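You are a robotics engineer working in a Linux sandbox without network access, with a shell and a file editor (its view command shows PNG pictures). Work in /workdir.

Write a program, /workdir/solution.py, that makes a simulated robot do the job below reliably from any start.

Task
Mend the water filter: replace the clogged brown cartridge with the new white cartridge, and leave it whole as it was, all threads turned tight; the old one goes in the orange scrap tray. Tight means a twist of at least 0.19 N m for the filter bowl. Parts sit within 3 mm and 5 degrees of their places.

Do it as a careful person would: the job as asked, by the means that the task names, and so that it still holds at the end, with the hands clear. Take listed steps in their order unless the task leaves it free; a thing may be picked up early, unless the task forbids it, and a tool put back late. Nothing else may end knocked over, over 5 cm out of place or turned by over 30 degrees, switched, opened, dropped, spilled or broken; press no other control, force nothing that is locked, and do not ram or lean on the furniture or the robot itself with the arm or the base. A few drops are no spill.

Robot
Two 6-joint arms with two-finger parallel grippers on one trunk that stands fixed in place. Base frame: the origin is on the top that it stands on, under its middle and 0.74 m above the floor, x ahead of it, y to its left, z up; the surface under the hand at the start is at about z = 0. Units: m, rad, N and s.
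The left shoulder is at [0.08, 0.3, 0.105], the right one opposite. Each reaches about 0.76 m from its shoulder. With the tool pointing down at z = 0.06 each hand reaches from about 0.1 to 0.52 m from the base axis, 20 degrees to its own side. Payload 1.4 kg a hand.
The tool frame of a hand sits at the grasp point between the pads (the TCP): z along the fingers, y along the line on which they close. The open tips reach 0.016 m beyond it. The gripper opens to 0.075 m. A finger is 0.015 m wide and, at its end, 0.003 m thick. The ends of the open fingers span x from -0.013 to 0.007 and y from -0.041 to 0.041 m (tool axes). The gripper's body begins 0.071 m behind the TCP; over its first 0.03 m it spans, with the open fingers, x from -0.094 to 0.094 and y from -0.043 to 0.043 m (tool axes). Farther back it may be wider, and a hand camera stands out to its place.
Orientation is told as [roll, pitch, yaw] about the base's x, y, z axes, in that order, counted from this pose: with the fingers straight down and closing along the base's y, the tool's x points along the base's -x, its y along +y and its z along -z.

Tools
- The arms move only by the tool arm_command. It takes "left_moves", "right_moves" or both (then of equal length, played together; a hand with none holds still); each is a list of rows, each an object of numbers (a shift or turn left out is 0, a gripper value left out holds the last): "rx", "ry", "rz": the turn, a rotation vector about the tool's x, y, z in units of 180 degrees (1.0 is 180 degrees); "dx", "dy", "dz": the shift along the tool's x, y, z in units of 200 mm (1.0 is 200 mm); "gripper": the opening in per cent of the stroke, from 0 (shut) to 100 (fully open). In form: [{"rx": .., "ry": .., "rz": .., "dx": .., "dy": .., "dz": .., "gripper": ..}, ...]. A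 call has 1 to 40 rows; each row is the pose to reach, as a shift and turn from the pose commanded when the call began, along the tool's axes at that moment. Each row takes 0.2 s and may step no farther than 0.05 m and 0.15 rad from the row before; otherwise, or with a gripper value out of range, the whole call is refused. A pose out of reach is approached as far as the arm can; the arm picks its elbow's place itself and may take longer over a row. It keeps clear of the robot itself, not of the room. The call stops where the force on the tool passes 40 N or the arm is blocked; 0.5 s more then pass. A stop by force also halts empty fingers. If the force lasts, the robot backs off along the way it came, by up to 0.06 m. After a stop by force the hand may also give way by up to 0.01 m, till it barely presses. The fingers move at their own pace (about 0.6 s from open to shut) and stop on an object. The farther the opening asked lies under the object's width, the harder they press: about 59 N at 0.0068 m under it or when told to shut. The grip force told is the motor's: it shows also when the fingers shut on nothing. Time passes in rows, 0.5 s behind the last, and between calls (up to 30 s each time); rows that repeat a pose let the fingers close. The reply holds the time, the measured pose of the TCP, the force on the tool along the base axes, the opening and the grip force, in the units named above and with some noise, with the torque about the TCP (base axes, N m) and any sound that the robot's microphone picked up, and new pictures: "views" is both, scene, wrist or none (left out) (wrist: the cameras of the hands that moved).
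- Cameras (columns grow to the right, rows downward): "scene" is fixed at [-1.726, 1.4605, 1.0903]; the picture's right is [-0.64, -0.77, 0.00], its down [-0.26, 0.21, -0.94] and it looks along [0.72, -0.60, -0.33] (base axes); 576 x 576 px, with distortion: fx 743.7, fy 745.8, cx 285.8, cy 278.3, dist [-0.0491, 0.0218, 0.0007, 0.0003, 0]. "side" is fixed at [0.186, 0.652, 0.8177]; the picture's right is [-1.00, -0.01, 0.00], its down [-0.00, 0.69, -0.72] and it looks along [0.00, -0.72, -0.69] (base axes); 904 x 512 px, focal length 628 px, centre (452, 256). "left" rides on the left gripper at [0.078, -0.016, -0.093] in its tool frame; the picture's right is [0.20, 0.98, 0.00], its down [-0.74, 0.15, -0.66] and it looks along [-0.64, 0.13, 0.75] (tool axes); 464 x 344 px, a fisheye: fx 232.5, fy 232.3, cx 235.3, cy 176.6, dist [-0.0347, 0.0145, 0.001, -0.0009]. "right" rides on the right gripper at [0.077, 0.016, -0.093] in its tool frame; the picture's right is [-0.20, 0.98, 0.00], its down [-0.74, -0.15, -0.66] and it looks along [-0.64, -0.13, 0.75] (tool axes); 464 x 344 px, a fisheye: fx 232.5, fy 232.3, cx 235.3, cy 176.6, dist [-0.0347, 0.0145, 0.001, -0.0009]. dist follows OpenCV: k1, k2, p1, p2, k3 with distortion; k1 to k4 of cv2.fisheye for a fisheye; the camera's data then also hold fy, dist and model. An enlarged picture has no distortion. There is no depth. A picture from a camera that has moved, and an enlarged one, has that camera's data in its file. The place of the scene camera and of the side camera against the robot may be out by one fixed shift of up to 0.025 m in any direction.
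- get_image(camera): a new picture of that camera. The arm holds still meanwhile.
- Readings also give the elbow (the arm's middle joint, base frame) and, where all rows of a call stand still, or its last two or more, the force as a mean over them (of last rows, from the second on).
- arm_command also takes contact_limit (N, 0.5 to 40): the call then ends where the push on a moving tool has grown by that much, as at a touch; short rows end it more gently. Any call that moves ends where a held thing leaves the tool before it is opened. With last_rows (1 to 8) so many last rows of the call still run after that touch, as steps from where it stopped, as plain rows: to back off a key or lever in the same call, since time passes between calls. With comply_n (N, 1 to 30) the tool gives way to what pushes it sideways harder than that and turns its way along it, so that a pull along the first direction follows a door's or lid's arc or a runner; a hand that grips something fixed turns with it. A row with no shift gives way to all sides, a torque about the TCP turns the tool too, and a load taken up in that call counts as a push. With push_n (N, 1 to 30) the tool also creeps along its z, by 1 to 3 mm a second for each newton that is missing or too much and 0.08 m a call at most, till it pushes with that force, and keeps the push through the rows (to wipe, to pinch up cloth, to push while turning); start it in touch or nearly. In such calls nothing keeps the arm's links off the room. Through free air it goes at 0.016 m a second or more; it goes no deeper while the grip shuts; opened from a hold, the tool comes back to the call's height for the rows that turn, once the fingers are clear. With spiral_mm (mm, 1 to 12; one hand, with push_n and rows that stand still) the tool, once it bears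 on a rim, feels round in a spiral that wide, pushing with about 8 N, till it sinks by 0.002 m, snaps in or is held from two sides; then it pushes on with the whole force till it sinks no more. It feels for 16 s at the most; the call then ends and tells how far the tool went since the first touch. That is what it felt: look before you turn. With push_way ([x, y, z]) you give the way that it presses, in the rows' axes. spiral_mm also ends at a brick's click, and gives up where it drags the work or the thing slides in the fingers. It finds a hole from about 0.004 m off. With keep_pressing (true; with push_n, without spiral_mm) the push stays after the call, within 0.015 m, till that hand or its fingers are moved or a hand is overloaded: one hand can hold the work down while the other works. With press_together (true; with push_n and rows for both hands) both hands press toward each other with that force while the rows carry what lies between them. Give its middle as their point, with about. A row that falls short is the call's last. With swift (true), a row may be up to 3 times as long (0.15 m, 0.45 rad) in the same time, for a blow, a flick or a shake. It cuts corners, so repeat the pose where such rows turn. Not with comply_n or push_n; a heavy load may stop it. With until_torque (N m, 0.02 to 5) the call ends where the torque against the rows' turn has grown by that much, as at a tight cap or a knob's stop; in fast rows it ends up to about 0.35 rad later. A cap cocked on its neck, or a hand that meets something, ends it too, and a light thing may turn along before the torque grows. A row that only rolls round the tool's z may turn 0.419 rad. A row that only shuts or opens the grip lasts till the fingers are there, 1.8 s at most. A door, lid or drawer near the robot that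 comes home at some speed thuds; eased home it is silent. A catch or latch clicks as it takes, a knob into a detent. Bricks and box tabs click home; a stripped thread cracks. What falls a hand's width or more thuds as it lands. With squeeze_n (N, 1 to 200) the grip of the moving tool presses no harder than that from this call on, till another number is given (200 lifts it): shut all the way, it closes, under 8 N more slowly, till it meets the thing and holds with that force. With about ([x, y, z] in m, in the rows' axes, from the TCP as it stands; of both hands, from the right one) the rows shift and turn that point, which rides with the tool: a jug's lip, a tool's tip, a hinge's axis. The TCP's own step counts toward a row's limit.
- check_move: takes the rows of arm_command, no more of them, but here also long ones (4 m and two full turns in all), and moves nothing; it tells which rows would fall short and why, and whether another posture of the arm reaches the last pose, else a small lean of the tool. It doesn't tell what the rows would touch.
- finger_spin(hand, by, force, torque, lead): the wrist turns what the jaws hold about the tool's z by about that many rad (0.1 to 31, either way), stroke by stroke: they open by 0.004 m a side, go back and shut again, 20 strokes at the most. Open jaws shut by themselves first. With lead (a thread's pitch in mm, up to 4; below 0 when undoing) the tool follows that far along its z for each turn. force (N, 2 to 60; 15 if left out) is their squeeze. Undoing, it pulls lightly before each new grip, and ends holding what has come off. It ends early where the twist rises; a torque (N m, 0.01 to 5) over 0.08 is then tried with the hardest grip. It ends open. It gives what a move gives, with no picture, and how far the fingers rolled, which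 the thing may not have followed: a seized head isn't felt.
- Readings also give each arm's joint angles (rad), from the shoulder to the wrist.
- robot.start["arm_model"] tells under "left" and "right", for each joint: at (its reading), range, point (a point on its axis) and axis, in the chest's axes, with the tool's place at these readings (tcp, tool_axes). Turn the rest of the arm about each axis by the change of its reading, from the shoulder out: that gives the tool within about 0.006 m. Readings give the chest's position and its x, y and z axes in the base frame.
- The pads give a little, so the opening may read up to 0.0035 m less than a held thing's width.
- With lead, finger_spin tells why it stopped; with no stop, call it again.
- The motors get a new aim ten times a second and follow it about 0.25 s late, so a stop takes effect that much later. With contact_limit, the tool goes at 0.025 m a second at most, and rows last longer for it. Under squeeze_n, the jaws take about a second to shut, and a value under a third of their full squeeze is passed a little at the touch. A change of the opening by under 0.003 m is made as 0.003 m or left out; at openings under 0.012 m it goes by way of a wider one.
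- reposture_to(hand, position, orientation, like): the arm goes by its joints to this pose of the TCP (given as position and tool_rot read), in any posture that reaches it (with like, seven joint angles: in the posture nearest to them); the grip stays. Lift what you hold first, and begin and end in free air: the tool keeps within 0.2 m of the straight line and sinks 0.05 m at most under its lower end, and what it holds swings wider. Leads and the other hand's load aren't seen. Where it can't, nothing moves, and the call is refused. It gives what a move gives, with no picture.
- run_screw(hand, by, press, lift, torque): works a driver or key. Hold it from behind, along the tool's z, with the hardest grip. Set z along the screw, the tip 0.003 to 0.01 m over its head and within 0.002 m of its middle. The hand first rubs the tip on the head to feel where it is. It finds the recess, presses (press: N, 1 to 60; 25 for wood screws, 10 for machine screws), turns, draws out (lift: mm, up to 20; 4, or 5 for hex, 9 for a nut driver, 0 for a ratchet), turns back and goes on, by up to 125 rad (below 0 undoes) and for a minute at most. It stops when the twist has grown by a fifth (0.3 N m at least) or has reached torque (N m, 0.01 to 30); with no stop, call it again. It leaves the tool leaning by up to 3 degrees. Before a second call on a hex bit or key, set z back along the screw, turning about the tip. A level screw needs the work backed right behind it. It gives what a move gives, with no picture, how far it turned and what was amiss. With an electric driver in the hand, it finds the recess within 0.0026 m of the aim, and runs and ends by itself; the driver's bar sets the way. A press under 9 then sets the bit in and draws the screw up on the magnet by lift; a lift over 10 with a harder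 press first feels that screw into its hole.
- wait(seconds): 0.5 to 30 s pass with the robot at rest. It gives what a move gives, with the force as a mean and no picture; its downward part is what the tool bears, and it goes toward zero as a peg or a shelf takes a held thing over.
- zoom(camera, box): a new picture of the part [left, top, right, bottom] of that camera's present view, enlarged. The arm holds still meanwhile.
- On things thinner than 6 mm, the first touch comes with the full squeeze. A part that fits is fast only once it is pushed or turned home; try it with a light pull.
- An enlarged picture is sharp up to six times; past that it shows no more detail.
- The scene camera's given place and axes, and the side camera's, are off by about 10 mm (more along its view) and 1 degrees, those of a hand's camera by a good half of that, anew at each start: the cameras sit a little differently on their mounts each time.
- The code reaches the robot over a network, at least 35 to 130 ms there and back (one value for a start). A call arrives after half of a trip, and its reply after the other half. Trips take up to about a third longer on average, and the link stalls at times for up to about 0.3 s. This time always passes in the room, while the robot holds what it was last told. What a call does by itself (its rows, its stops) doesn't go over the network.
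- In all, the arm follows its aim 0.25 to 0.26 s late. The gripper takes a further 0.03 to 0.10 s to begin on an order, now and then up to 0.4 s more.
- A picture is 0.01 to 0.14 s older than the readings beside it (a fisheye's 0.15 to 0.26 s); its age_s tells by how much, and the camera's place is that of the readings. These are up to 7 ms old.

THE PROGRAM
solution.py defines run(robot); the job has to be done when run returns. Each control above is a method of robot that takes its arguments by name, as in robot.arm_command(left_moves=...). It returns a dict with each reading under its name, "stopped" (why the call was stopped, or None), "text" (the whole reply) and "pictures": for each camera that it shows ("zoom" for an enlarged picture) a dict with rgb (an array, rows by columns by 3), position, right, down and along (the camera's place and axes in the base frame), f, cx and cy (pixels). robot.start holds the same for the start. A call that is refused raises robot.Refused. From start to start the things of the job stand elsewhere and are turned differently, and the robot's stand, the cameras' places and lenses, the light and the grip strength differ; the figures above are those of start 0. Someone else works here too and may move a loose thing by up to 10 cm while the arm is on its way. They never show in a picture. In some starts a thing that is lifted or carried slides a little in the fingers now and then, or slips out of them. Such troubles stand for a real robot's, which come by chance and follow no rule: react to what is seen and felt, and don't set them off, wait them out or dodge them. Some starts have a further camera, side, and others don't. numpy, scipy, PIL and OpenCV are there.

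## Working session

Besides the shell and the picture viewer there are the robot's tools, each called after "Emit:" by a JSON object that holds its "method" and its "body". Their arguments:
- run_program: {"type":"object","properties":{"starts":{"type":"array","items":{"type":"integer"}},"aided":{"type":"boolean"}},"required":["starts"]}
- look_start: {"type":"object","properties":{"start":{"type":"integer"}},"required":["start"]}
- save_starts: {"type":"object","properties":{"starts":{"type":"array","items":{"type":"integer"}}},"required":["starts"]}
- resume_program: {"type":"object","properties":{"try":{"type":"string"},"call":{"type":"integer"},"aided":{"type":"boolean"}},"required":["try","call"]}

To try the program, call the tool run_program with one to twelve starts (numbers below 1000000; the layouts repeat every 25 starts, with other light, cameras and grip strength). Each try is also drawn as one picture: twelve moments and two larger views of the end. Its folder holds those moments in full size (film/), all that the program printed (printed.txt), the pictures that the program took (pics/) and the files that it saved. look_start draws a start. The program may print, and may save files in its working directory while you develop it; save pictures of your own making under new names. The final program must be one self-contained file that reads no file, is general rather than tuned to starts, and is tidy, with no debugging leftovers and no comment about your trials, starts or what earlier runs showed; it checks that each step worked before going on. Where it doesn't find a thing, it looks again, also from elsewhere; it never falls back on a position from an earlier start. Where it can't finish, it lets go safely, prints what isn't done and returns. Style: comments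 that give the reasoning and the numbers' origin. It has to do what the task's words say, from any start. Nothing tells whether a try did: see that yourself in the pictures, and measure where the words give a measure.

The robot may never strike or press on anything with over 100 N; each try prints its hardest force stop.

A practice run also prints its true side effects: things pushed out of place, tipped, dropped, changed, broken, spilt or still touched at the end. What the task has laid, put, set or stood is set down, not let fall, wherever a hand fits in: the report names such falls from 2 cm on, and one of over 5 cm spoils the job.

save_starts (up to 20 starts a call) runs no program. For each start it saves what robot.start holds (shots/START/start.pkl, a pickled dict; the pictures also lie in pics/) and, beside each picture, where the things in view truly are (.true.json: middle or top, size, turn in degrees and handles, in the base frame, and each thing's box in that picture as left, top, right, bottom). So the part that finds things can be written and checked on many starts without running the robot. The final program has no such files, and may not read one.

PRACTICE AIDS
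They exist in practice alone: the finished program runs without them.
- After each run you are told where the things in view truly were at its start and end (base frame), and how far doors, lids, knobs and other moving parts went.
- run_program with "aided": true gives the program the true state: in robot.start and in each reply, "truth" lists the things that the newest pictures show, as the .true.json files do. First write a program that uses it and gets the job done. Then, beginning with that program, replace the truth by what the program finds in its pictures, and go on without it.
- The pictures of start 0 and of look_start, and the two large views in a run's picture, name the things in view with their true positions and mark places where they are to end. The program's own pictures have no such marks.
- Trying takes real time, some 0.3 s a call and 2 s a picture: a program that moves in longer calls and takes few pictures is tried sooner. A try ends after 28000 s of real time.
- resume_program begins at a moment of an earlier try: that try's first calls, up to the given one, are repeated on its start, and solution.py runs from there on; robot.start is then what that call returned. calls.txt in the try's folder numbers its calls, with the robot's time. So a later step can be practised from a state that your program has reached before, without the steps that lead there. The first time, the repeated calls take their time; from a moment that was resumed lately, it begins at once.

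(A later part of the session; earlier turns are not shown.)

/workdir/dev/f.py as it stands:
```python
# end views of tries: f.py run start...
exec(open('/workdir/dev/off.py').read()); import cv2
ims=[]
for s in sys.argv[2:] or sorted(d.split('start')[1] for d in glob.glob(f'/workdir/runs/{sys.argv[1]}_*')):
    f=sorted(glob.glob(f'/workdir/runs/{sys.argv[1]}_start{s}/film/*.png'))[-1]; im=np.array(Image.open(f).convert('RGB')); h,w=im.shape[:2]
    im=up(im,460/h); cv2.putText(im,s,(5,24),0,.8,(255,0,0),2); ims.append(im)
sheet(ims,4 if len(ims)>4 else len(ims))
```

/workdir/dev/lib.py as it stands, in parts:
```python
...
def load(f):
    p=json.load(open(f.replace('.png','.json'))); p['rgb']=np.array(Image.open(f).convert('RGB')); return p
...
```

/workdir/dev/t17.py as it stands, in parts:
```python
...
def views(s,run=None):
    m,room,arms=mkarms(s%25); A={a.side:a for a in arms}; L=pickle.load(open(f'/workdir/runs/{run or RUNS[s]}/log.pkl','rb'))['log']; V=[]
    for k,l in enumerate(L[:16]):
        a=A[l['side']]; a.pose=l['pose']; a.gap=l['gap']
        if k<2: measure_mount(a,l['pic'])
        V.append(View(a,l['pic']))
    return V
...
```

Emit:
{"method": "run_program", "body": {"starts": [328,329,330,331,332,333,334,335,336,337,338,339]}}

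```text
start 328: the program ran to its end; ended at 1122 s after 1025 calls; force stops 0; side effects: none; picture: runs/061_start328/film.png
truly, at the start (base frame, m): white cartridge middle [0.021, 0.09, 0.016], turned 175.0 degrees; mesh screen middle [0.165, 0.23, 0.076], turned -90.0 degrees; resin cartridge middle [0.165, 0.229, 0.093], turned -91.0 degrees; mesh screen middle [0.166, 0.229, 0.111], turned -91.0 degrees; carbon cartridge middle [0.166, 0.228, 0.128], turned -94.0 degrees; top strainer middle [0.166, 0.229, 0.146], turned -93.0 degrees; filter bowl middle [0.165, 0.23, 0.107], turned -90.0 degrees; clogged brown cartridge middle [0.165, 0.23, 0.058], turned -90.0 degrees; orange scrap tray top [0.219, -0.097, 0.004], turned -112.0 degrees; filter leaflet middle [0.419, 0.343, 0.133], turned -70.0 degrees; orange scrap tray middle [0.219, -0.097, 0.014], turned -112.0 degrees
truly, at the end (base frame, m): white cartridge middle [0.165, 0.229, 0.058], turned -111.0 degrees; mesh screen middle [0.165, 0.229, 0.076], turned -90.0 degrees; resin cartridge middle [0.165, 0.228, 0.093], turned -88.0 degrees; mesh screen middle [0.165, 0.227, 0.111], turned -88.0 degrees; carbon cartridge middle [0.165, 0.227, 0.128], turned -86.0 degrees; top strainer middle [0.165, 0.227, 0.146], turned -86.0 degrees; filter bowl middle [0.165, 0.23, 0.107], turned -102.0 degrees; clogged brown cartridge middle [0.219, -0.097, 0.02], turned 132.0 degrees; orange scrap tray top [0.219, -0.097, 0.004], turned -112.0 degrees; filter leaflet middle [0.419, 0.343, 0.133], turned -70.0 degrees
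Planning anew: the white cartridge stands 0.020 m from where it was seen.
The filter is whole and tight. The brown cartridge is in the tray.

start 329: the program ran to its end; ended at 955 s after 806 calls; force stops 0; side effects: none; picture: runs/061_start329/film.png
truly, at the start (base frame, m): white cartridge middle [0.139, -0.047, 0.016], turned 175.0 degrees; mesh screen middle [0.165, 0.13, 0.076], turned -90.0 degrees; resin cartridge middle [0.165, 0.13, 0.093], turned -90.0 degrees; mesh screen middle [0.165, 0.13, 0.111], turned -90.0 degrees; carbon cartridge middle [0.165, 0.13, 0.128], turned -90.0 degrees; top strainer middle [0.165, 0.13, 0.146], turned -90.0 degrees; filter bowl middle [0.165, 0.13, 0.107], turned -90.0 degrees; clogged brown cartridge middle [0.165, 0.13, 0.058], turned -90.0 degrees; orange scrap tray top [0.274, -0.156, 0.004], turned -119.0 degrees; filter leaflet middle [0.489, 0.22, 0.133], turned -89.0 degrees; orange scrap tray middle [0.274, -0.156, 0.014], turned -119.0 degrees
truly, at the end (base frame, m): white cartridge middle [0.165, 0.129, 0.058], turned -168.0 degrees; mesh screen middle [0.165, 0.13, 0.076], turned -91.0 degrees; resin cartridge middle [0.164, 0.13, 0.093], turned -92.0 degrees; mesh screen middle [0.164, 0.13, 0.111], turned -91.0 degrees; carbon cartridge middle [0.164, 0.129, 0.128], turned -91.0 degrees; top strainer middle [0.164, 0.129, 0.146], turned -91.0 degrees; filter bowl middle [0.165, 0.13, 0.107], turned -71.0 degrees; clogged brown cartridge middle [0.275, -0.155, 0.02], turned 60.0 degrees; orange scrap tray top [0.274, -0.156, 0.004], turned -119.0 degrees; filter leaflet middle [0.489, 0.22, 0.133], turned -89.0 degrees; orange scrap tray middle [0.274, -0.156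, 0.014], turned -119.0 degrees
The filter is whole and tight. The brown cartridge is in the tray.

start 330: the program ran to its end; ended at 938 s after 763 calls; force stops 0; side effects: none; picture: runs/061_start330/film.png
truly, at the start (base frame, m): white cartridge middle [0.018, 0.125, 0.016], turned -115.0 degrees; mesh screen middle [0.165, 0.13, 0.076], turned -90.0 degrees; resin cartridge middle [0.165, 0.13, 0.093], turned -90.0 degrees; mesh screen middle [0.165, 0.13, 0.111], turned -90.0 degrees; carbon cartridge middle [0.165, 0.13, 0.128], turned -90.0 degrees; top strainer middle [0.165, 0.13, 0.146], turned -90.0 degrees; filter bowl middle [0.165, 0.13, 0.107], turned -90.0 degrees; clogged brown cartridge middle [0.165, 0.13, 0.058], turned -90.0 degrees; orange scrap tray top [0.17, -0.08, 0.004], turned -75.0 degrees; filter leaflet middle [0.409, 0.033, 0.133], turned -101.0 degrees; orange scrap tray middle [0.17, -0.08, 0.014], turned -75.0 degrees
truly, at the end (base frame, m): white cartridge middle [0.165, 0.13, 0.058], turned -88.0 degrees; mesh screen middle [0.164, 0.13, 0.076], turned -100.0 degrees; resin cartridge middle [0.164, 0.131, 0.093], turned -91.0 degrees; mesh screen middle [0.164, 0.131, 0.111], turned -91.0 degrees; carbon cartridge middle [0.165, 0.131, 0.128], turned -90.0 degrees; top strainer middle [0.165, 0.131, 0.146], turned -90.0 degrees; filter bowl middle [0.165, 0.13, 0.107], turned -36.0 degrees; clogged brown cartridge middle [0.171, -0.081, 0.02], turned 98.0 degrees; orange scrap tray top [0.17, -0.08, 0.004], turned -75.0 degrees
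The filter is whole and tight. The brown cartridge is in the tray.

start 331: the program ran to its end; ended at 828 s after 616 calls; force stops 0; side effects: none; picture: runs/061_start331/film.png
truly, at the start (base frame, m): white cartridge middle [0.07, -0.084, 0.016], turned 20.0 degrees; mesh screen middle [0.165, 0.03, 0.076], turned -90.0 degrees; resin cartridge middle [0.165, 0.03, 0.093], turned -90.0 degrees; mesh screen middle [0.165, 0.03, 0.111], turned -90.0 degrees; carbon cartridge middle [0.165, 0.03, 0.128], turned -90.0 degrees; top strainer middle [0.165, 0.03, 0.146], turned -90.0 degrees; filter bowl middle [0.165, 0.03, 0.107], turned -90.0 degrees; clogged brown cartridge middle [0.165, 0.03, 0.058], turned -90.0 degrees; orange scrap tray top [0.249, -0.182, 0.004], turned 90.0 degrees; orange scrap tray middle [0.249, -0.182, 0.014], turned 90.0 degrees; filter leaflet middle [0.503, -0.001, 0.133], turned -94.0 degrees
truly, at the end (base frame, m): 
The filter is whole and tight. The brown cartridge is in the tray.

start 332: the program ran to its end; ended at 1097 s after 908 calls; force stops 0; side effects: none; picture: runs/061_start332/film.png
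truly, at the start (base frame, m): white cartridge middle [0.03, -0.14, 0.016], turned -74.0 degrees; mesh screen middle [0.165, -0.07, 0.076], turned -90.0 degrees; resin cartridge middle [0.165, -0.07, 0.093], turned -90.0 degrees; mesh screen middle [0.165, -0.07, 0.111], turned -90.0 degrees; carbon cartridge middle [0.165, -0.07, 0.128], turned -90.0 degrees; top strainer middle [0.165, -0.07, 0.146], turned -90.0 degrees; filter bowl middle [0.165, -0.07, 0.107], turned -90.0 degrees; clogged brown cartridge middle [0.165, -0.07, 0.058], turned -90.0 degrees; orange scrap tray top [0.222, -0.35, 0.004], turned -62.0 degrees; orange scrap tray middle [0.222, -0.35, 0.014], turned -62.0 degrees; filter leaflet middle [0.432, -0.135, 0.133], turned -89.0 degrees
truly, at the end (base frame, m): white cartridge middle [0.165, -0.07, 0.058], turned -40.0 degrees; mesh screen middle [0.166, -0.07, 0.076], turned -86.0 degrees; resin cartridge middle [0.166, -0.07, 0.093], turned -89.0 degrees; mesh screen middle [0.166, -0.07, 0.111], turned -90.0 degrees; carbon cartridge middle [0.166, -0.07, 0.128], turned -90.0 degrees; top strainer middle [0.166, -0.07, 0.146], turned -90.0 degrees; filter bowl middle [0.165, -0.07, 0.107], turned -69.0 degrees; clogged brown cartridge middle [0.221, -0.348, 0.02], turned -32.0 degrees; orange scrap tray top [0.222, -0.35, 0.004], turned -62.0 degrees; orange scrap tray middle [0.222, -0.35, 0.014], turned -62.0 degrees; filter leaflet middle [0.432, -0.135, 0.133], turned -89.0 degrees
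Planning anew: the white cartridge stands 0.044 m from where it was seen.
Planning anew: the white cartridge stands 0.049 m from where it was seen.
Planning anew: the scrap tray stands 0.032 m from where it was seen.
The filter is whole and tight. The brown cartridge is in the tray.

start 333: the program ran to its end; ended at 871 s after 743 calls; force stops 0; side effects: none; picture: runs/061_start333/film.png
truly, at the start (base frame, m): white cartridge middle [0.151, -0.113, 0.016], turned -131.0 degrees; mesh screen middle [0.165, 0.13, 0.076], turned -90.0 degrees; resin cartridge middle [0.165, 0.13, 0.093], turned -90.0 degrees; mesh screen middle [0.165, 0.13, 0.111], turned -90.0 degrees; carbon cartridge middle [0.165, 0.13, 0.128], turned -90.0 degrees; top strainer middle [0.165, 0.13, 0.146], turned -90.0 degrees; filter bowl middle [0.165, 0.13, 0.107], turned -90.0 degrees; clogged brown cartridge middle [0.165, 0.13, 0.058], turned -90.0 degrees; orange scrap tray top [0.282, -0.196, 0.004], turned -75.0 degrees; filter leaflet middle [0.463, 0.232, 0.133], turned -85.0 degrees; orange scrap tray middle [0.282, -0.196, 0.014], turned -75.0 degrees
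truly, at the end (base frame, m): white cartridge middle [0.164, 0.129, 0.058], turned -110.0 degrees; mesh screen middle [0.165, 0.13, 0.076], turned -90.0 degrees; resin cartridge middle [0.165, 0.129, 0.093], turned -89.0 degrees; mesh screen middle [0.165, 0.129, 0.111], turned -89.0 degrees; carbon cartridge middle [0.165, 0.129, 0.128], turned -88.0 degrees; top strainer middle [0.165, 0.128, 0.146], turned -88.0 degrees; filter bowl middle [0.165, 0.13, 0.107], turned 53.0 degrees; clogged brown cartridge middle [0.282, -0.195, 0.02], turned 58.0 degrees; orange scrap tray top [0.282, -0.196, 0.004], turned -75.0 degrees; filter leaflet middle [0.463, 0.232, 0.133], turned -85.0 degrees; orange scrap tray middle [0.282, -0.196, 0.014], turned -75.0 degrees
The filter is whole and tight. The brown cartridge is in the tray.

start 334: the program ran to its end; ended at 1066 s after 883 calls; force stops 0; side effects: none; picture: runs/061_start334/film.png
truly, at the start (base frame, m): white cartridge middle [0.044, 0.143, 0.016], turned 126.0 degrees; mesh screen middle [0.165, 0.23, 0.076], turned -90.0 degrees; resin cartridge middle [0.165, 0.229, 0.093], turned -91.0 degrees; mesh screen middle [0.166, 0.229, 0.111], turned -91.0 degrees; carbon cartridge middle [0.166, 0.228, 0.128], turned -94.0 degrees; top strainer middle [0.166, 0.229, 0.146], turned -93.0 degrees; filter bowl middle [0.165, 0.23, 0.107], turned -87.0 degrees; clogged brown cartridge middle [0.165, 0.23, 0.058], turned -90.0 degrees; filter leaflet middle [0.415, 0.351, 0.133], turned -89.0 degrees; orange scrap tray middle [0.174, -0.022, 0.014], turned 20.0 degrees
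truly, at the end (base frame, m): white cartridge middle [0.165, 0.23, 0.058], turned -110.0 degrees; mesh screen middle [0.165, 0.23, 0.076], turned -30.0 degrees; resin cartridge middle [0.166, 0.23, 0.093], turned -143.0 degrees; mesh screen middle [0.165, 0.229, 0.111], turned -143.0 degrees; carbon cartridge middle [0.166, 0.229, 0.128], turned -142.0 degrees; top strainer middle [0.167, 0.229, 0.146], turned -143.0 degrees; filter bowl middle [0.165, 0.23, 0.107], turned -8.0 degrees; clogged brown cartridge middle [0.17, -0.025, 0.02], turned 146.0 degrees; orange scrap tray top [0.174, -0.022, 0.004], turned 20.0 degrees; filter leaflet middle [0.415, 0.351, 0.133], turned -89.0 degrees
Trying again: the white cartridge slipped out.
Trying again: the resin cartridge didn't come up.
Trying again: the right hand stays 0.0145 m off its place at the filter.
The filter is whole and tight. The brown cartridge is in the tray.

start 335: the program ran to its end; ended at 986 s after 791 calls; force stops 0; side effects: none; picture: runs/061_start335/film.png
truly, at the start (base frame, m): white cartridge middle [0.133, -0.06, 0.016], turned 57.0 degrees; mesh screen middle [0.165, 0.13, 0.076], turned -90.0 degrees; resin cartridge middle [0.165, 0.13, 0.093], turned -90.0 degrees; mesh screen middle [0.165, 0.13, 0.111], turned -90.0 degrees; carbon cartridge middle [0.165, 0.13, 0.128], turned -90.0 degrees; top strainer middle [0.165, 0.13, 0.146], turned -90.0 degrees; filter bowl middle [0.165, 0.13, 0.107], turned -90.0 degrees; clogged brown cartridge middle [0.165, 0.13, 0.058], turned -90.0 degrees; orange scrap tray top [0.203, -0.193, 0.004], turned -99.0 degrees; orange scrap tray middle [0.203, -0.193, 0.014], turned -99.0 degrees; filter leaflet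 middle [0.419, 0.067, 0.133], turned -85.0 degrees
truly, at the end (base frame, m): 
The filter is whole and tight. The brown cartridge is in the tray.

start 336: the program ran to its end; ended at 887 s after 677 calls; force stops 0; side effects: none; picture: runs/061_start336/film.png
truly, at the start (base frame, m): white cartridge middle [0.014, 0.116, 0.016], turned -162.0 degrees; mesh screen middle [0.165, 0.13, 0.076], turned -90.0 degrees; resin cartridge middle [0.165, 0.13, 0.093], turned -90.0 degrees; mesh screen middle [0.165, 0.13, 0.111], turned -90.0 degrees; carbon cartridge middle [0.165, 0.13, 0.128], turned -90.0 degrees; top strainer middle [0.165, 0.13, 0.146], turned -90.0 degrees; filter bowl middle [0.165, 0.13, 0.107], turned -90.0 degrees; clogged brown cartridge middle [0.165, 0.13, 0.058], turned -90.0 degrees; orange scrap tray top [0.191, -0.094, 0.004], turned -58.0 degrees; filter leaflet middle [0.469, 0.071, 0.133], turned -79.0 degrees; orange scrap tray middle [0.191, -0.094, 0.014], turned -58.0 degrees
truly, at the end (base frame, m): 
The filter is whole and tight. The brown cartridge is in the tray.

start 337: the program ran to its end; ended at 847 s after 650 calls; force stops 0; side effects: none; picture: runs/061_start337/film.png
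truly, at the start (base frame, m): white cartridge middle [0.097, -0.019, 0.016], turned 41.0 degrees; mesh screen middle [0.165, 0.13, 0.076], turned -90.0 degrees; resin cartridge middle [0.165, 0.13, 0.093], turned -90.0 degrees; mesh screen middle [0.165, 0.13, 0.111], turned -90.0 degrees; carbon cartridge middle [0.165, 0.13, 0.128], turned -90.0 degrees; top strainer middle [0.165, 0.13, 0.146], turned -90.0 degrees; filter bowl middle [0.165, 0.13, 0.107], turned -90.0 degrees; clogged brown cartridge middle [0.165, 0.13, 0.058], turned -90.0 degrees; orange scrap tray top [0.289, -0.13, 0.004], turned -75.0 degrees; filter leaflet middle [0.511, 0.112, 0.133], turned -90.0 degrees; orange scrap tray middle [0.289, -0.13, 0.014], turned -75.0 degrees
truly, at the end (base frame, m): white cartridge middle [0.165, 0.13, 0.058], turned 174.0 degrees; mesh screen middle [0.166, 0.129, 0.076], turned 118.0 degrees; resin cartridge middle [0.165, 0.13, 0.093], turned -89.0 degrees; mesh screen middle [0.165, 0.13, 0.111], turned -89.0 degrees; carbon cartridge middle [0.165, 0.129, 0.128], turned -89.0 degrees; top strainer middle [0.165, 0.129, 0.146], turned -89.0 degrees; filter bowl middle [0.165, 0.13, 0.107], turned -16.0 degrees; clogged brown cartridge middle [0.288, -0.132, 0.02], turned 67.0 degrees; orange scrap tray top [0.289, -0.13, 0.004], turned -75.0 degrees
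The filter is whole and tight. The brown cartridge is in the tray.

start 338: the program ran to its end; ended at 1056 s after 861 calls; force stops 0; side effects: none; picture: runs/061_start338/film.png
truly, at the start (base frame, m): white cartridge middle [0.016, -0.158, 0.016], turned 136.0 degrees; mesh screen middle [0.165, 0.03, 0.076], turned -90.0 degrees; resin cartridge middle [0.165, 0.03, 0.093], turned -90.0 degrees; mesh screen middle [0.165, 0.03, 0.111], turned -90.0 degrees; carbon cartridge middle [0.165, 0.03, 0.128], turned -90.0 degrees; top strainer middle [0.165, 0.03, 0.146], turned -90.0 degrees; filter bowl middle [0.165, 0.03, 0.107], turned -90.0 degrees; clogged brown cartridge middle [0.165, 0.03, 0.058], turned -90.0 degrees; orange scrap tray top [0.197, -0.236, 0.004], turned -114.0 degrees; orange scrap tray middle [0.197, -0.236, 0.014], turned -114.0 degrees; filter leaflet middle [0.449, -0.014, 0.133], turned -96.0 degrees
truly, at the end (base frame, m): 
Planning anew: the white cartridge stands 0.091 m from where it was seen.
The filter is whole and tight. The brown cartridge is in the tray.

start 339: the program ran to its end; ended at 1139 s after 1033 calls; force stops 0; side effects: none; picture: runs/061_start339/film.png
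truly, at the start (base frame, m): white cartridge middle [0.233, -0.359, 0.016], turned 84.0 degrees; mesh screen middle [0.165, -0.17, 0.076], turned -90.0 degrees; resin cartridge middle [0.165, -0.17, 0.093], turned -90.0 degrees; mesh screen middle [0.165, -0.17, 0.111], turned -90.0 degrees; carbon cartridge middle [0.165, -0.17, 0.128], turned -90.0 degrees; top strainer middle [0.165, -0.17, 0.146], turned -90.0 degrees; filter bowl middle [0.165, -0.17, 0.107], turned -90.0 degrees; clogged brown cartridge middle [0.165, -0.17, 0.058], turned -90.0 degrees; filter leaflet middle [0.42, -0.194, 0.133], turned -78.0 degrees; orange scrap tray middle [0.083, -0.521, 0.014], turned -91.0 degrees
truly, at the end (base frame, m): white cartridge middle [0.165, -0.169, 0.058], turned 167.0 degrees; mesh screen middle [0.164, -0.17, 0.076], turned -104.0 degrees; resin cartridge middle [0.164, -0.169, 0.093], turned -100.0 degrees; mesh screen middle [0.164, -0.169, 0.111], turned -100.0 degrees; carbon cartridge middle [0.164, -0.169, 0.128], turned -100.0 degrees; top strainer middle [0.164, -0.169, 0.146], turned -100.0 degrees; filter bowl middle [0.165, -0.17, 0.107], turned -84.0 degrees; clogged brown cartridge middle [0.083, -0.522, 0.02], turned -88.0 degrees; filter leaflet middle [0.42, -0.194, 0.133], turned -78.0 degrees; orange scrap tray middle [0.083, -0.521, 0.014], turned -91.0 degrees
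The filter is whole and tight. The brown cartridge is in the tray.
```

```bash
cd /workdir; python3 dev/f.py 061 331 335 336 338; ls runs/061_start331 runs/061_start331/film
```

```text
runs/061_start331:
calls.txt
film
film.png
pics
printed.txt
solution.py

runs/061_start331/film:
00_0s.png
01_38s.png
02_94s.png
03_118s.png
04_152s.png
05_197s.png
06_264s.png
07_329s.png
08_408s.png
09_512s.png
10_669s.png
11_828s.png
```

View /workdir/pics/m.png

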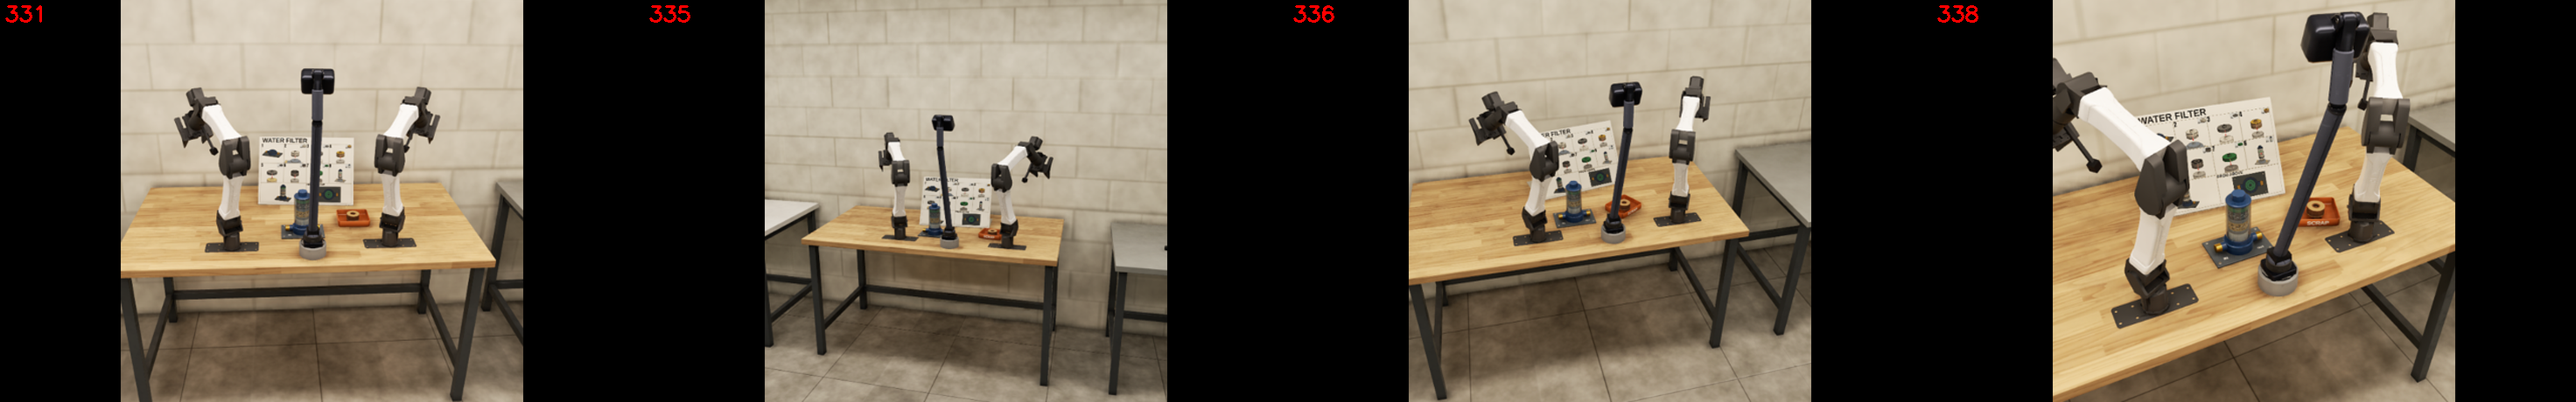

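View /workdir/runs/061_start336/film.png

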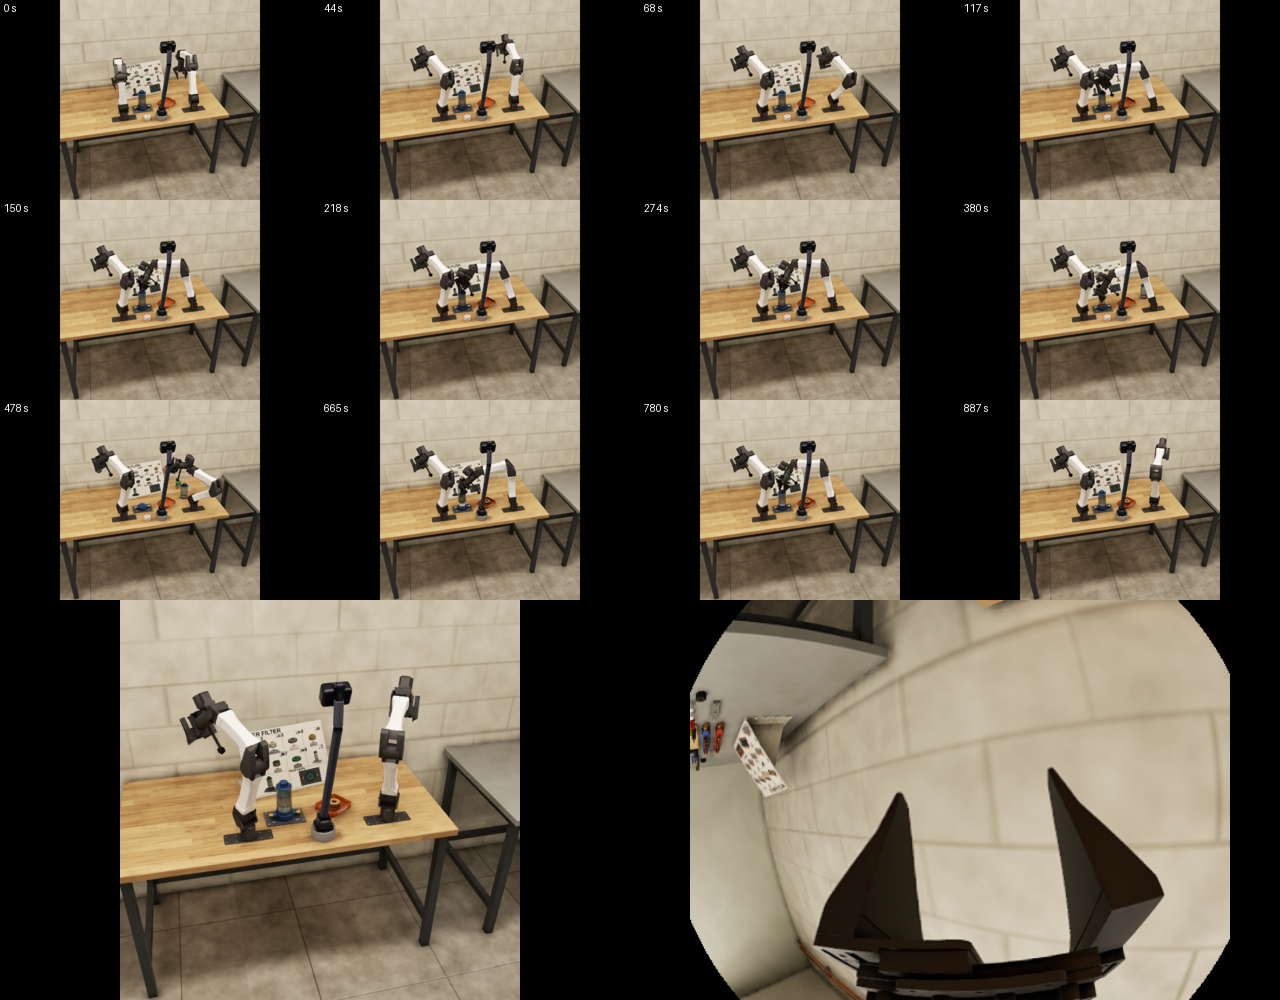

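```bash
cd /workdir; cat src/probe.py; cat src/dev0.py; tail -5 runs/061_start336/calls.txt | cut -c1-200; cat runs/061_start334/printed.txt
```

```text
import numpy as np
def run(robot):
    s=robot.start
    for k in s:
        if k.startswith(('left_','right_')) and 'joint' not in k and 'elbow' not in k: print(k,s[k])
    print(s.get('stopped'), s['text'][-400:])
    seen={}
    for cam in ('left','right','scene','side'):
        try: r=robot.get_image(camera=cam)
        except Exception as e: continue
        for t in r.get('truth',[]):
            if 'centre' in t: seen[t['name'],tuple(t['centre'])]=t['tilt']
    for k,v in seen.items(): print(k,v)


# DEV ONLY
import pickle, time, os, traceback, glob
np.set_printoptions(precision=1, suppress=True, linewidth=250)
PARTS={p.name:p for p in CLOGGED+[WHITE]}
class D: n=0; t=0; views=[]; out=None; truth=None; depth=0
def say(*a):
    D.out=D.out or open('dev.txt','w'); print('%4d %6.1f'%(D.n,D.t),' '*D.depth,*a,file=D.out,flush=True)
def mm(v): return '['+' '.join('%.1f'%(x*1000) for x in v)+']'
def dg(v): return '['+' '.join('%.1f'%(x/DEG) for x in v)+']'
def tstr(T,keys=None):
    return ' '.join('%s(%d %d %d t%d%s)'%(t['name'].replace('clogged ','').replace('filter ','').replace('orange scrap ','')[:4],*np.round(np.array(t['centre'])*1000),t['tilt'],' y%d'%t['yaw'] if 'bowl' in t['name'] else '') for t in sorted([t for t in T if 'centre' in t and 'leaflet' not in t['name']],key=lambda t:t['centre'][2]))
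class Proxy:
    def __init__(s,r): s.r=r; s.start=r.start; s.Refused=r.Refused
    def __getattr__(s,name):
        def f(**kw):
            D.n+=1; r=getattr(s.r,name)(**kw); D.t=r.get('t',D.t); D.last=r
            if 'truth' in r: D.truth=r['truth']
            if name=='check_move' and 'every row is in reach' not in r['text']: say('CHECK',r['text'][:300].replace('\n',' '))
            if name=='arm_command':
                extra=[l for l in r['text'].split('\n') if not any(l.startswith(k) for k in('t:','left_','right_','chest','left joints allow','right joints allow','stops so far','head pan'))]
                if extra or r['stopped']: say('NOTE',r['stopped'],extra)
            return r
        return f
_play=play
def play(moves, gripper=None, **options):
    r=_play(moves,gripper,**options)
    for a in moves: say('.',a.side[0],'n%d'%len(moves[a]),'' if gripper is None else 'g%d'%gripper,*options.values(),'p',mm(a.pose[0]),'aim-p',mm(a.aim[0]-a.pose[0]),dg(rotvec(a.aim[1]@a.pose[1].T)),'F',a.force,'T',mm(a.torque),'gap %.1f'%(a.gap*1000),*['Y%d/%d'%(t['yaw'],t['centre'][2]*1000) for t in D.truth or [] if 'bowl' in t['name'] and 'centre' in t])
    return r
_fit=View.fit
def fit(s,shape,pose,spread,*a,**k):
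    r=_fit(s,shape,pose,spread,*a,**k)
    if hasattr(s,'rec'):
        s.rec['fits'].append((vars(shape),pose,r.pose,r.match,r.length,[(vars(x),p) for x,p in s.screens],spread,a,k))
        if not D.quiet: say('fit %.2f L%.2f'%(r.match,r.length),'at',mm(r.pose[0]),'moved',mm(r.pose[0]-pose[0]),'lean',dg(r.pose[1][:2,2]),'<-',traceback.extract_stack()[-2].name)
    return r
View.fit=fit; D.quiet=False
_look=Job.look
def look(s,arm,at=None):
    v=_look(s,arm,at); pic=dict(D.last['pictures'][arm.side])
    v.rec=dict(n=D.n,side=arm.side,pic=pic,gap=arm.gap,camera=arm.camera,given=arm.given_camera,tint=arm.table_tint,fits=[],truth=D.last.get('truth')); D.views.append(v.rec)
    if D.last.get('truth') and not D.quiet: say('LOOK',arm.side[0],tstr(D.last['truth']))
    return v
Job.look=look
def desc(x):
    if isinstance(x,Arm): return x.side
    if isinstance(x,(Pile,Tray)): return x.name
    if isinstance(x,Hold): return 'h%.3f/t%d'%(x.height,round(x.tilt/DEG))
    if isinstance(x,list): return '+'.join(p.name[:3] for p in x)
    if isinstance(x,float): return '%.4f'%x
    if isinstance(x,Part): return x.name
    return ''
def traced(name):
    g=getattr(Job,name)
    def f(s,*a):
        say('>',name,*[desc(x) for x in a]); D.depth+=1; q=D.quiet; D.quiet=q or name in('survey','seek')
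        try: r=g(s,*a)
        except Trouble as e: say('! TROUBLE',e); raise
        finally: D.depth-=1; D.quiet=q
        if name in('parting','lower','lifts','twist'): say('<',name,desc(r) or r)
        return r
    setattr(Job,name,f)
for _n in 'regrip inspect survey seek lose take set_aside scrap stack pull_apart unscrew tighten recover parting lower lifts press twist withdraw close_in centre seat'.split(): traced(_n)
def pstate(p): return p and dict(vars(p),parts=[x.name for x in p.parts])
def pload(d):
    if not d: return None
    p=Pile([]); vars(p).update(d); p.parts=[PARTS[n] for n in d['parts']]; return p
SKIP=('astray','base','robot','room','arms','filter','tray','leaflet','piles','other','held','hold')
_step=Job.step
def step(s):
    st=dict(n=D.n,start=s.robot.start,piles=[pstate(p) for p in s.piles],tray=s.tray.pose,leaflet=s.leaflet.pose,job={k:v for k,v in vars(s).items() if k not in SKIP},
            arms=[(pstate(a.held),a.hold and tuple(a.hold),{k:v for k,v in vars(a).items() if k not in SKIP}) for a in s.arms])
    pickle.dump(st,open('state_%d.pkl'%D.n,'wb')); say('STEP',[desc(p.parts) for p in s.piles],[a.held and desc(a.held.parts) for a in s.arms])
    if STOP_AT and STOP_AT(s): raise SystemExit
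    return _step(s)
Job.step=step; STOP_AT=None
_run=run
def run(robot):
    r=Proxy(robot); t0=time.time()
    if robot.start.get('t',0)>1:
        st=pickle.load(open(open('/workdir/resume.txt').read().strip(),'rb')); D.n=st['n']; r.start=st['start']
        def survey(s):
            s.piles=[pload(p) for p in st['piles']]; s.filter=s.piles[0]; s.tray.pose=st['tray']; s.leaflet.pose=st['leaflet']; vars(s).update(st['job'])
            for a,(h,hold,v) in zip(s.arms,st['arms']): vars(a).update(v); a.held=pload(h); a.hold=hold and Hold(*hold)
            for a in s.arms:
                a.note(robot.start)
                if norm(a.pose[0]-a.aim[0])>0.02: a.aim=a.pose
            for th in (s.tray,s.leaflet,*s.piles): s.place(th,th.pose)
            s.room['wall']=wall_behind(s.filter.pose,s.leaflet.pose)
        Job.survey=survey
    try: _run(r)
    except SystemExit: pass
    except Exception: say(traceback.format_exc()); print(traceback.format_exc()[-600:])
    finally: pickle.dump(D.views,open('views.pkl','wb')); say('END real %.0f cpu %.0f'%(time.time()-t0,time.process_time()))
673 877.7 s arm_command
674 878.7 s arm_command
675 881.0 s arm_command
676 881.3 s check_move
677 887.3 s arm_command
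Trying again: the white cartridge slipped out.
Trying again: the resin cartridge didn't come up.
Trying again: the right hand stays 0.0145 m off its place at the filter.
The filter is whole and tight. The brown cartridge is in the tray.
```

```bash
cd /workdir; ls -d runs/05[0-9]_* | wc -l; ls runs/059_start281; python3 - <<'E'
import pickle
v=pickle.load(open('runs/059_start281/views.pkl','rb'))
print(len(v)); print(v[-1]['truth'])
E
ls dev; df -h /workdir | tail -1
```

```text
62
calls.txt
dev.txt
film
film.png
pics
printed.txt
solution.py
state_168.pkl
state_197.pkl
state_222.pkl
state_244.pkl
state_268.pkl
state_288.pkl
state_325.pkl
state_345.pkl
state_393.pkl
state_405.pkl
state_41.pkl
state_423.pkl
state_453.pkl
state_471.pkl
state_495.pkl
state_524.pkl
views.pkl
181
[]
all.sh
b.sh
b1.py
b2.py
b3.py
b4.py
b5.py
b6.py
b7.py
b8.py
c1.py
c2.py
c3.py
c4.py
c5.py
c6.py
cam.py
e1.py
e2.py
e3.py
e4.py
e5.py
e6.py
e7.py
ed.py
edges.py
ex.py
f.py
fingers.npy
fit.py
g1.py
g2.py
g3.py
g4.py
jac.py
k1.py
k2.pkl
k2.py
k3.py
k4.py
k5.py
kin.py
l.sh
ld.py
lib.py
lw.py
m1.py
m2.py
mont.py
mot.py
mt.py
mt2.py
o.sh
off.py
p1.py
pa.py
pa2.pkl
pa2.py
pa3.py
plate.py
plate2.py
plate3.py
plate4.py
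plate5.py
post.py
pr.py
pr2.py
pr3.py
pr4.py
pr5.py
q1.py
q10.py
q11.py
q12.py
q13.py
q2.py
q20.py
q21.py
q22.py
q23.py
q24.py
q25.py
q26.py
q27.py
q28.py
q29.py
q3.py
q30.py
q31.py
q32.py
q4.py
q5.py
q6.py
q7.py
q8.py
q9.py
rz.py
s1.py
sight.pkl
sight2.pkl
st.py
t1.py
t10.py
t11.py
t12.py
t13.py
t14.py
t15.py
t16.py
t17.py
t18.py
t19.py
t2.py
t20.py
t21.py
t22.py
t23.py
t24.py
t25.py
t26.py
t27.py
t3.py
t4.py
t5.py
t6.py
t7.py
t8.py
t9.py
v.py
w1.py
w2.py
z.py
/dev/vda        252G   22G   60G  27% /
```

```bash
cd /workdir; cat dev/off.py; python3 - <<'E'
import pickle
v=pickle.load(open('runs/059_start281/views.pkl','rb'))
for x in v[::-1]:
    if x['truth']:
        for t in x['truth']: print(t)
        break
E
```

```text
import sys,json,glob,pickle,time
def use(*fs):
    for f in fs: exec(compile(open(f'/workdir/src/{f}.py').read(),f,'exec'),globals())
def truth(s):
    T={}
    for f in glob.glob(f'/workdir/shots/{s%25}/pics/*.true.json'):
        for t in json.load(open(f))['things']:
            if 'centre' in t: T[t['name']]=(np.array(t['centre'][:2]+[0.]),np.radians(t['yaw']))
    return dict(filter=T['filter bowl'],white=T['white cartridge'],tray=T['orange scrap tray'],leaflet=T['filter leaflet'])
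class Fake:
    def __init__(s,n): s.start=pickle.load(open(f'/workdir/shots/{n}/start.pkl','rb'))
from PIL import Image
def up(rgb,k): return np.ascontiguousarray(cv2.resize(rgb,None,fx=k,fy=k,interpolation=cv2.INTER_CUBIC if k>1 else cv2.INTER_AREA))
def sheet(ims,cols,f='/workdir/pics/m.png'):
    h=max(i.shape[0] for i in ims); w=max(i.shape[1] for i in ims); W=np.zeros((h*((len(ims)+cols-1)//cols),w*cols,3),np.uint8)
    for n,i in enumerate(ims): W[n//cols*h:n//cols*h+i.shape[0],n%cols*w:n%cols*w+i.shape[1]]=i
    Image.fromarray(W).save(f)
import numpy as np
np.set_printoptions(precision=4,suppress=True,linewidth=200)
class Mock(Fake):
    """perfect kinematics, blank pictures"""
    class Refused(Exception): pass
    def __init__(s,n):
        super().__init__(n); s.t=0; s.calls=0; s.fr=1; s.Q={}; s.R={}
        s.P={k:(np.array(s.start[k+'_position'],float),Rotation.from_euler('xyz',s.start[k+'_tool_rot']).as_matrix()@DOWN) for k in('left','right')}; s.G={k:.075 for k in s.P}
    def reply(s):
        r=dict(stopped=None,text='',t=s.t,pictures={})
        for k,(p,R) in {**s.P,**s.R}.items(): r.update({k+'_position':p,k+'_tool_rot':Rotation.from_matrix(R@DOWN).as_euler('xyz'),k+'_ft_force':[0,0,0],k+'_torque':[0,0,0],k+'_finger_gap':s.G[k]})
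        return r
    def arm_command(s,**kw):
        s.calls+=1; n=0
        for k in s.P:
            rows=kw.get(k+'_moves')
            if not rows: continue
            assert len(rows)<=40; a=last=s.P[k]; n=len(rows)
            for r in rows:
                P=compose(a,(np.array([r.get(x,0) for x in('dx','dy','dz')])*.2,rot(np.array([r.get(x,0) for x in('rx','ry','rz')])*np.pi)))
                assert norm(P[0]-last[0])<=.05 and norm(rotvec(P[1]@last[1].T))<=.15,('step',norm(P[0]-last[0]),norm(rotvec(P[1]@last[1].T))); last=P
                if 'gripper' in r: s.G[k]=r['gripper']*.00075
                if s.fr:
                    foot=np.array(s.start['arm_model'][k]['point'][0])*[1,1,0]; qa=solve_arm(foot,*P)[0]; f=s.fr*np.array([.2,.24,.2,.75,.68,.75])*DEG
                    s.Q[k]=np.clip(s.Q.get(k,qa),qa-f,qa+f); s.R[k]=tool_at(foot,s.Q[k])
            s.P[k]=last
        s.t+=.2*n+.7
        return s.reply()
    def check_move(s,**kw): return dict(text='every row is in reach')
    def get_image(s,camera): return dict(pictures={camera:s.start['pictures'][camera]},text='')
    def wait(s,seconds): return s.reply()
def mkarms(s):
    m=Mock(s); room=fixtures(); arms=[Arm(m,h,room) for h in ('left','right')]; arms[0].other,arms[1].other=arms[::-1]; return m,room,arms
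def dots(im,uv,k=1,col=(255,255,0),r=12):
    for u in uv: cv2.circle(im,tuple(np.round(((u+0.5)*k-0.5)*16).astype(int)),r,col,-1,cv2.LINE_AA,4)
    return im
def overlay(v,shape,pose,im=None,k=1,col=(255,255,0),step=.003):
    im=up(v.rgb,k) if im is None else im
    return dots(im,v.outline(shape,pose,np.zeros(3),step)[0],k,col)
def maskim(v):
    g=np.stack(np.meshgrid(np.linspace(-1.1,1.1,400),np.linspace(-.8,.8,300)),-1).reshape(-1,2); t=norm(g,axis=1)[:,None]
    X=v.eye+np.c_[g/t*np.sin(t),np.cos(t)]@v.axes.T; sh=v.shows(X); im=v.rgb.copy(); uv=np.rint(v.project(X[~sh])).astype(int)
    ok=(uv>=0).all(1)&(uv<[464,344]).all(1); uv=uv[ok][::3]; im[uv[:,1],uv[:,0]]=(0,255,255); return im
{'name': 'white cartridge', 'centre': [0.07, -0.084, 0.016], 'size': [0.052, 0.052, 0.032], 'yaw': 20.0, 'tilt': 0, 'foot_top_z': [0.0, 0.032]}
{'name': 'mesh screen', 'centre': [0.325, 0.45, 0.323], 'size': [0.055, 0.055, 0.017], 'yaw': 2.0, 'tilt': 41, 'foot_top_z': [0.293, 0.353]}
{'name': 'resin cartridge', 'centre': [0.355, -0.37, 0.016], 'size': [0.052, 0.052, 0.032], 'yaw': -175.0, 'tilt': 0, 'foot_top_z': [0.0, 0.032]}
{'name': 'mesh screen', 'centre': [0.355, -0.37, 0.034], 'size': [0.055, 0.055, 0.017], 'yaw': -175.0, 'tilt': 0, 'foot_top_z': [0.025, 0.042]}
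{'name': 'carbon cartridge', 'centre': [0.354, -0.37, 0.051], 'size': [0.052, 0.052, 0.032], 'yaw': -174.0, 'tilt': 0, 'foot_top_z': [0.035, 0.067]}
{'name': 'top strainer', 'centre': [0.355, -0.37, 0.069], 'size': [0.055, 0.055, 0.018], 'yaw': -174.0, 'tilt': 0, 'foot_top_z': [0.06, 0.078]}
{'name': 'filter bowl', 'centre': [0.305, 0.177, 0.073], 'size': [0.068, 0.068, 0.145], 'yaw': 135.0, 'tilt': 0, 'foot_top_z': [0.0, 0.145]}
{'name': 'clogged brown cartridge', 'centre': [0.251, -0.182, 0.036], 'size': [0.052, 0.052, 0.032], 'yaw': 51.0, 'tilt': 178, 'foot_top_z': [0.019, 0.053]}
{'name': 'orange scrap tray', 'top': [0.249, -0.182, 0.004], 'size': [0.116, 0.096], 'yaw': 90.0}
{'name': 'orange scrap tray', 'centre': [0.249, -0.182, 0.014], 'size': [0.13, 0.11, 0.028], 'yaw': 90.0, 'tilt': 0, 'foot_top_z': [0.0, 0.028]}
{'name': 'filter leaflet', 'centre': [0.503, -0.001, 0.133], 'size': [0.42, 0.193, 0.265], 'yaw': -94.0, 'tilt': 0, 'foot_top_z': [0.0, 0.265]}
```

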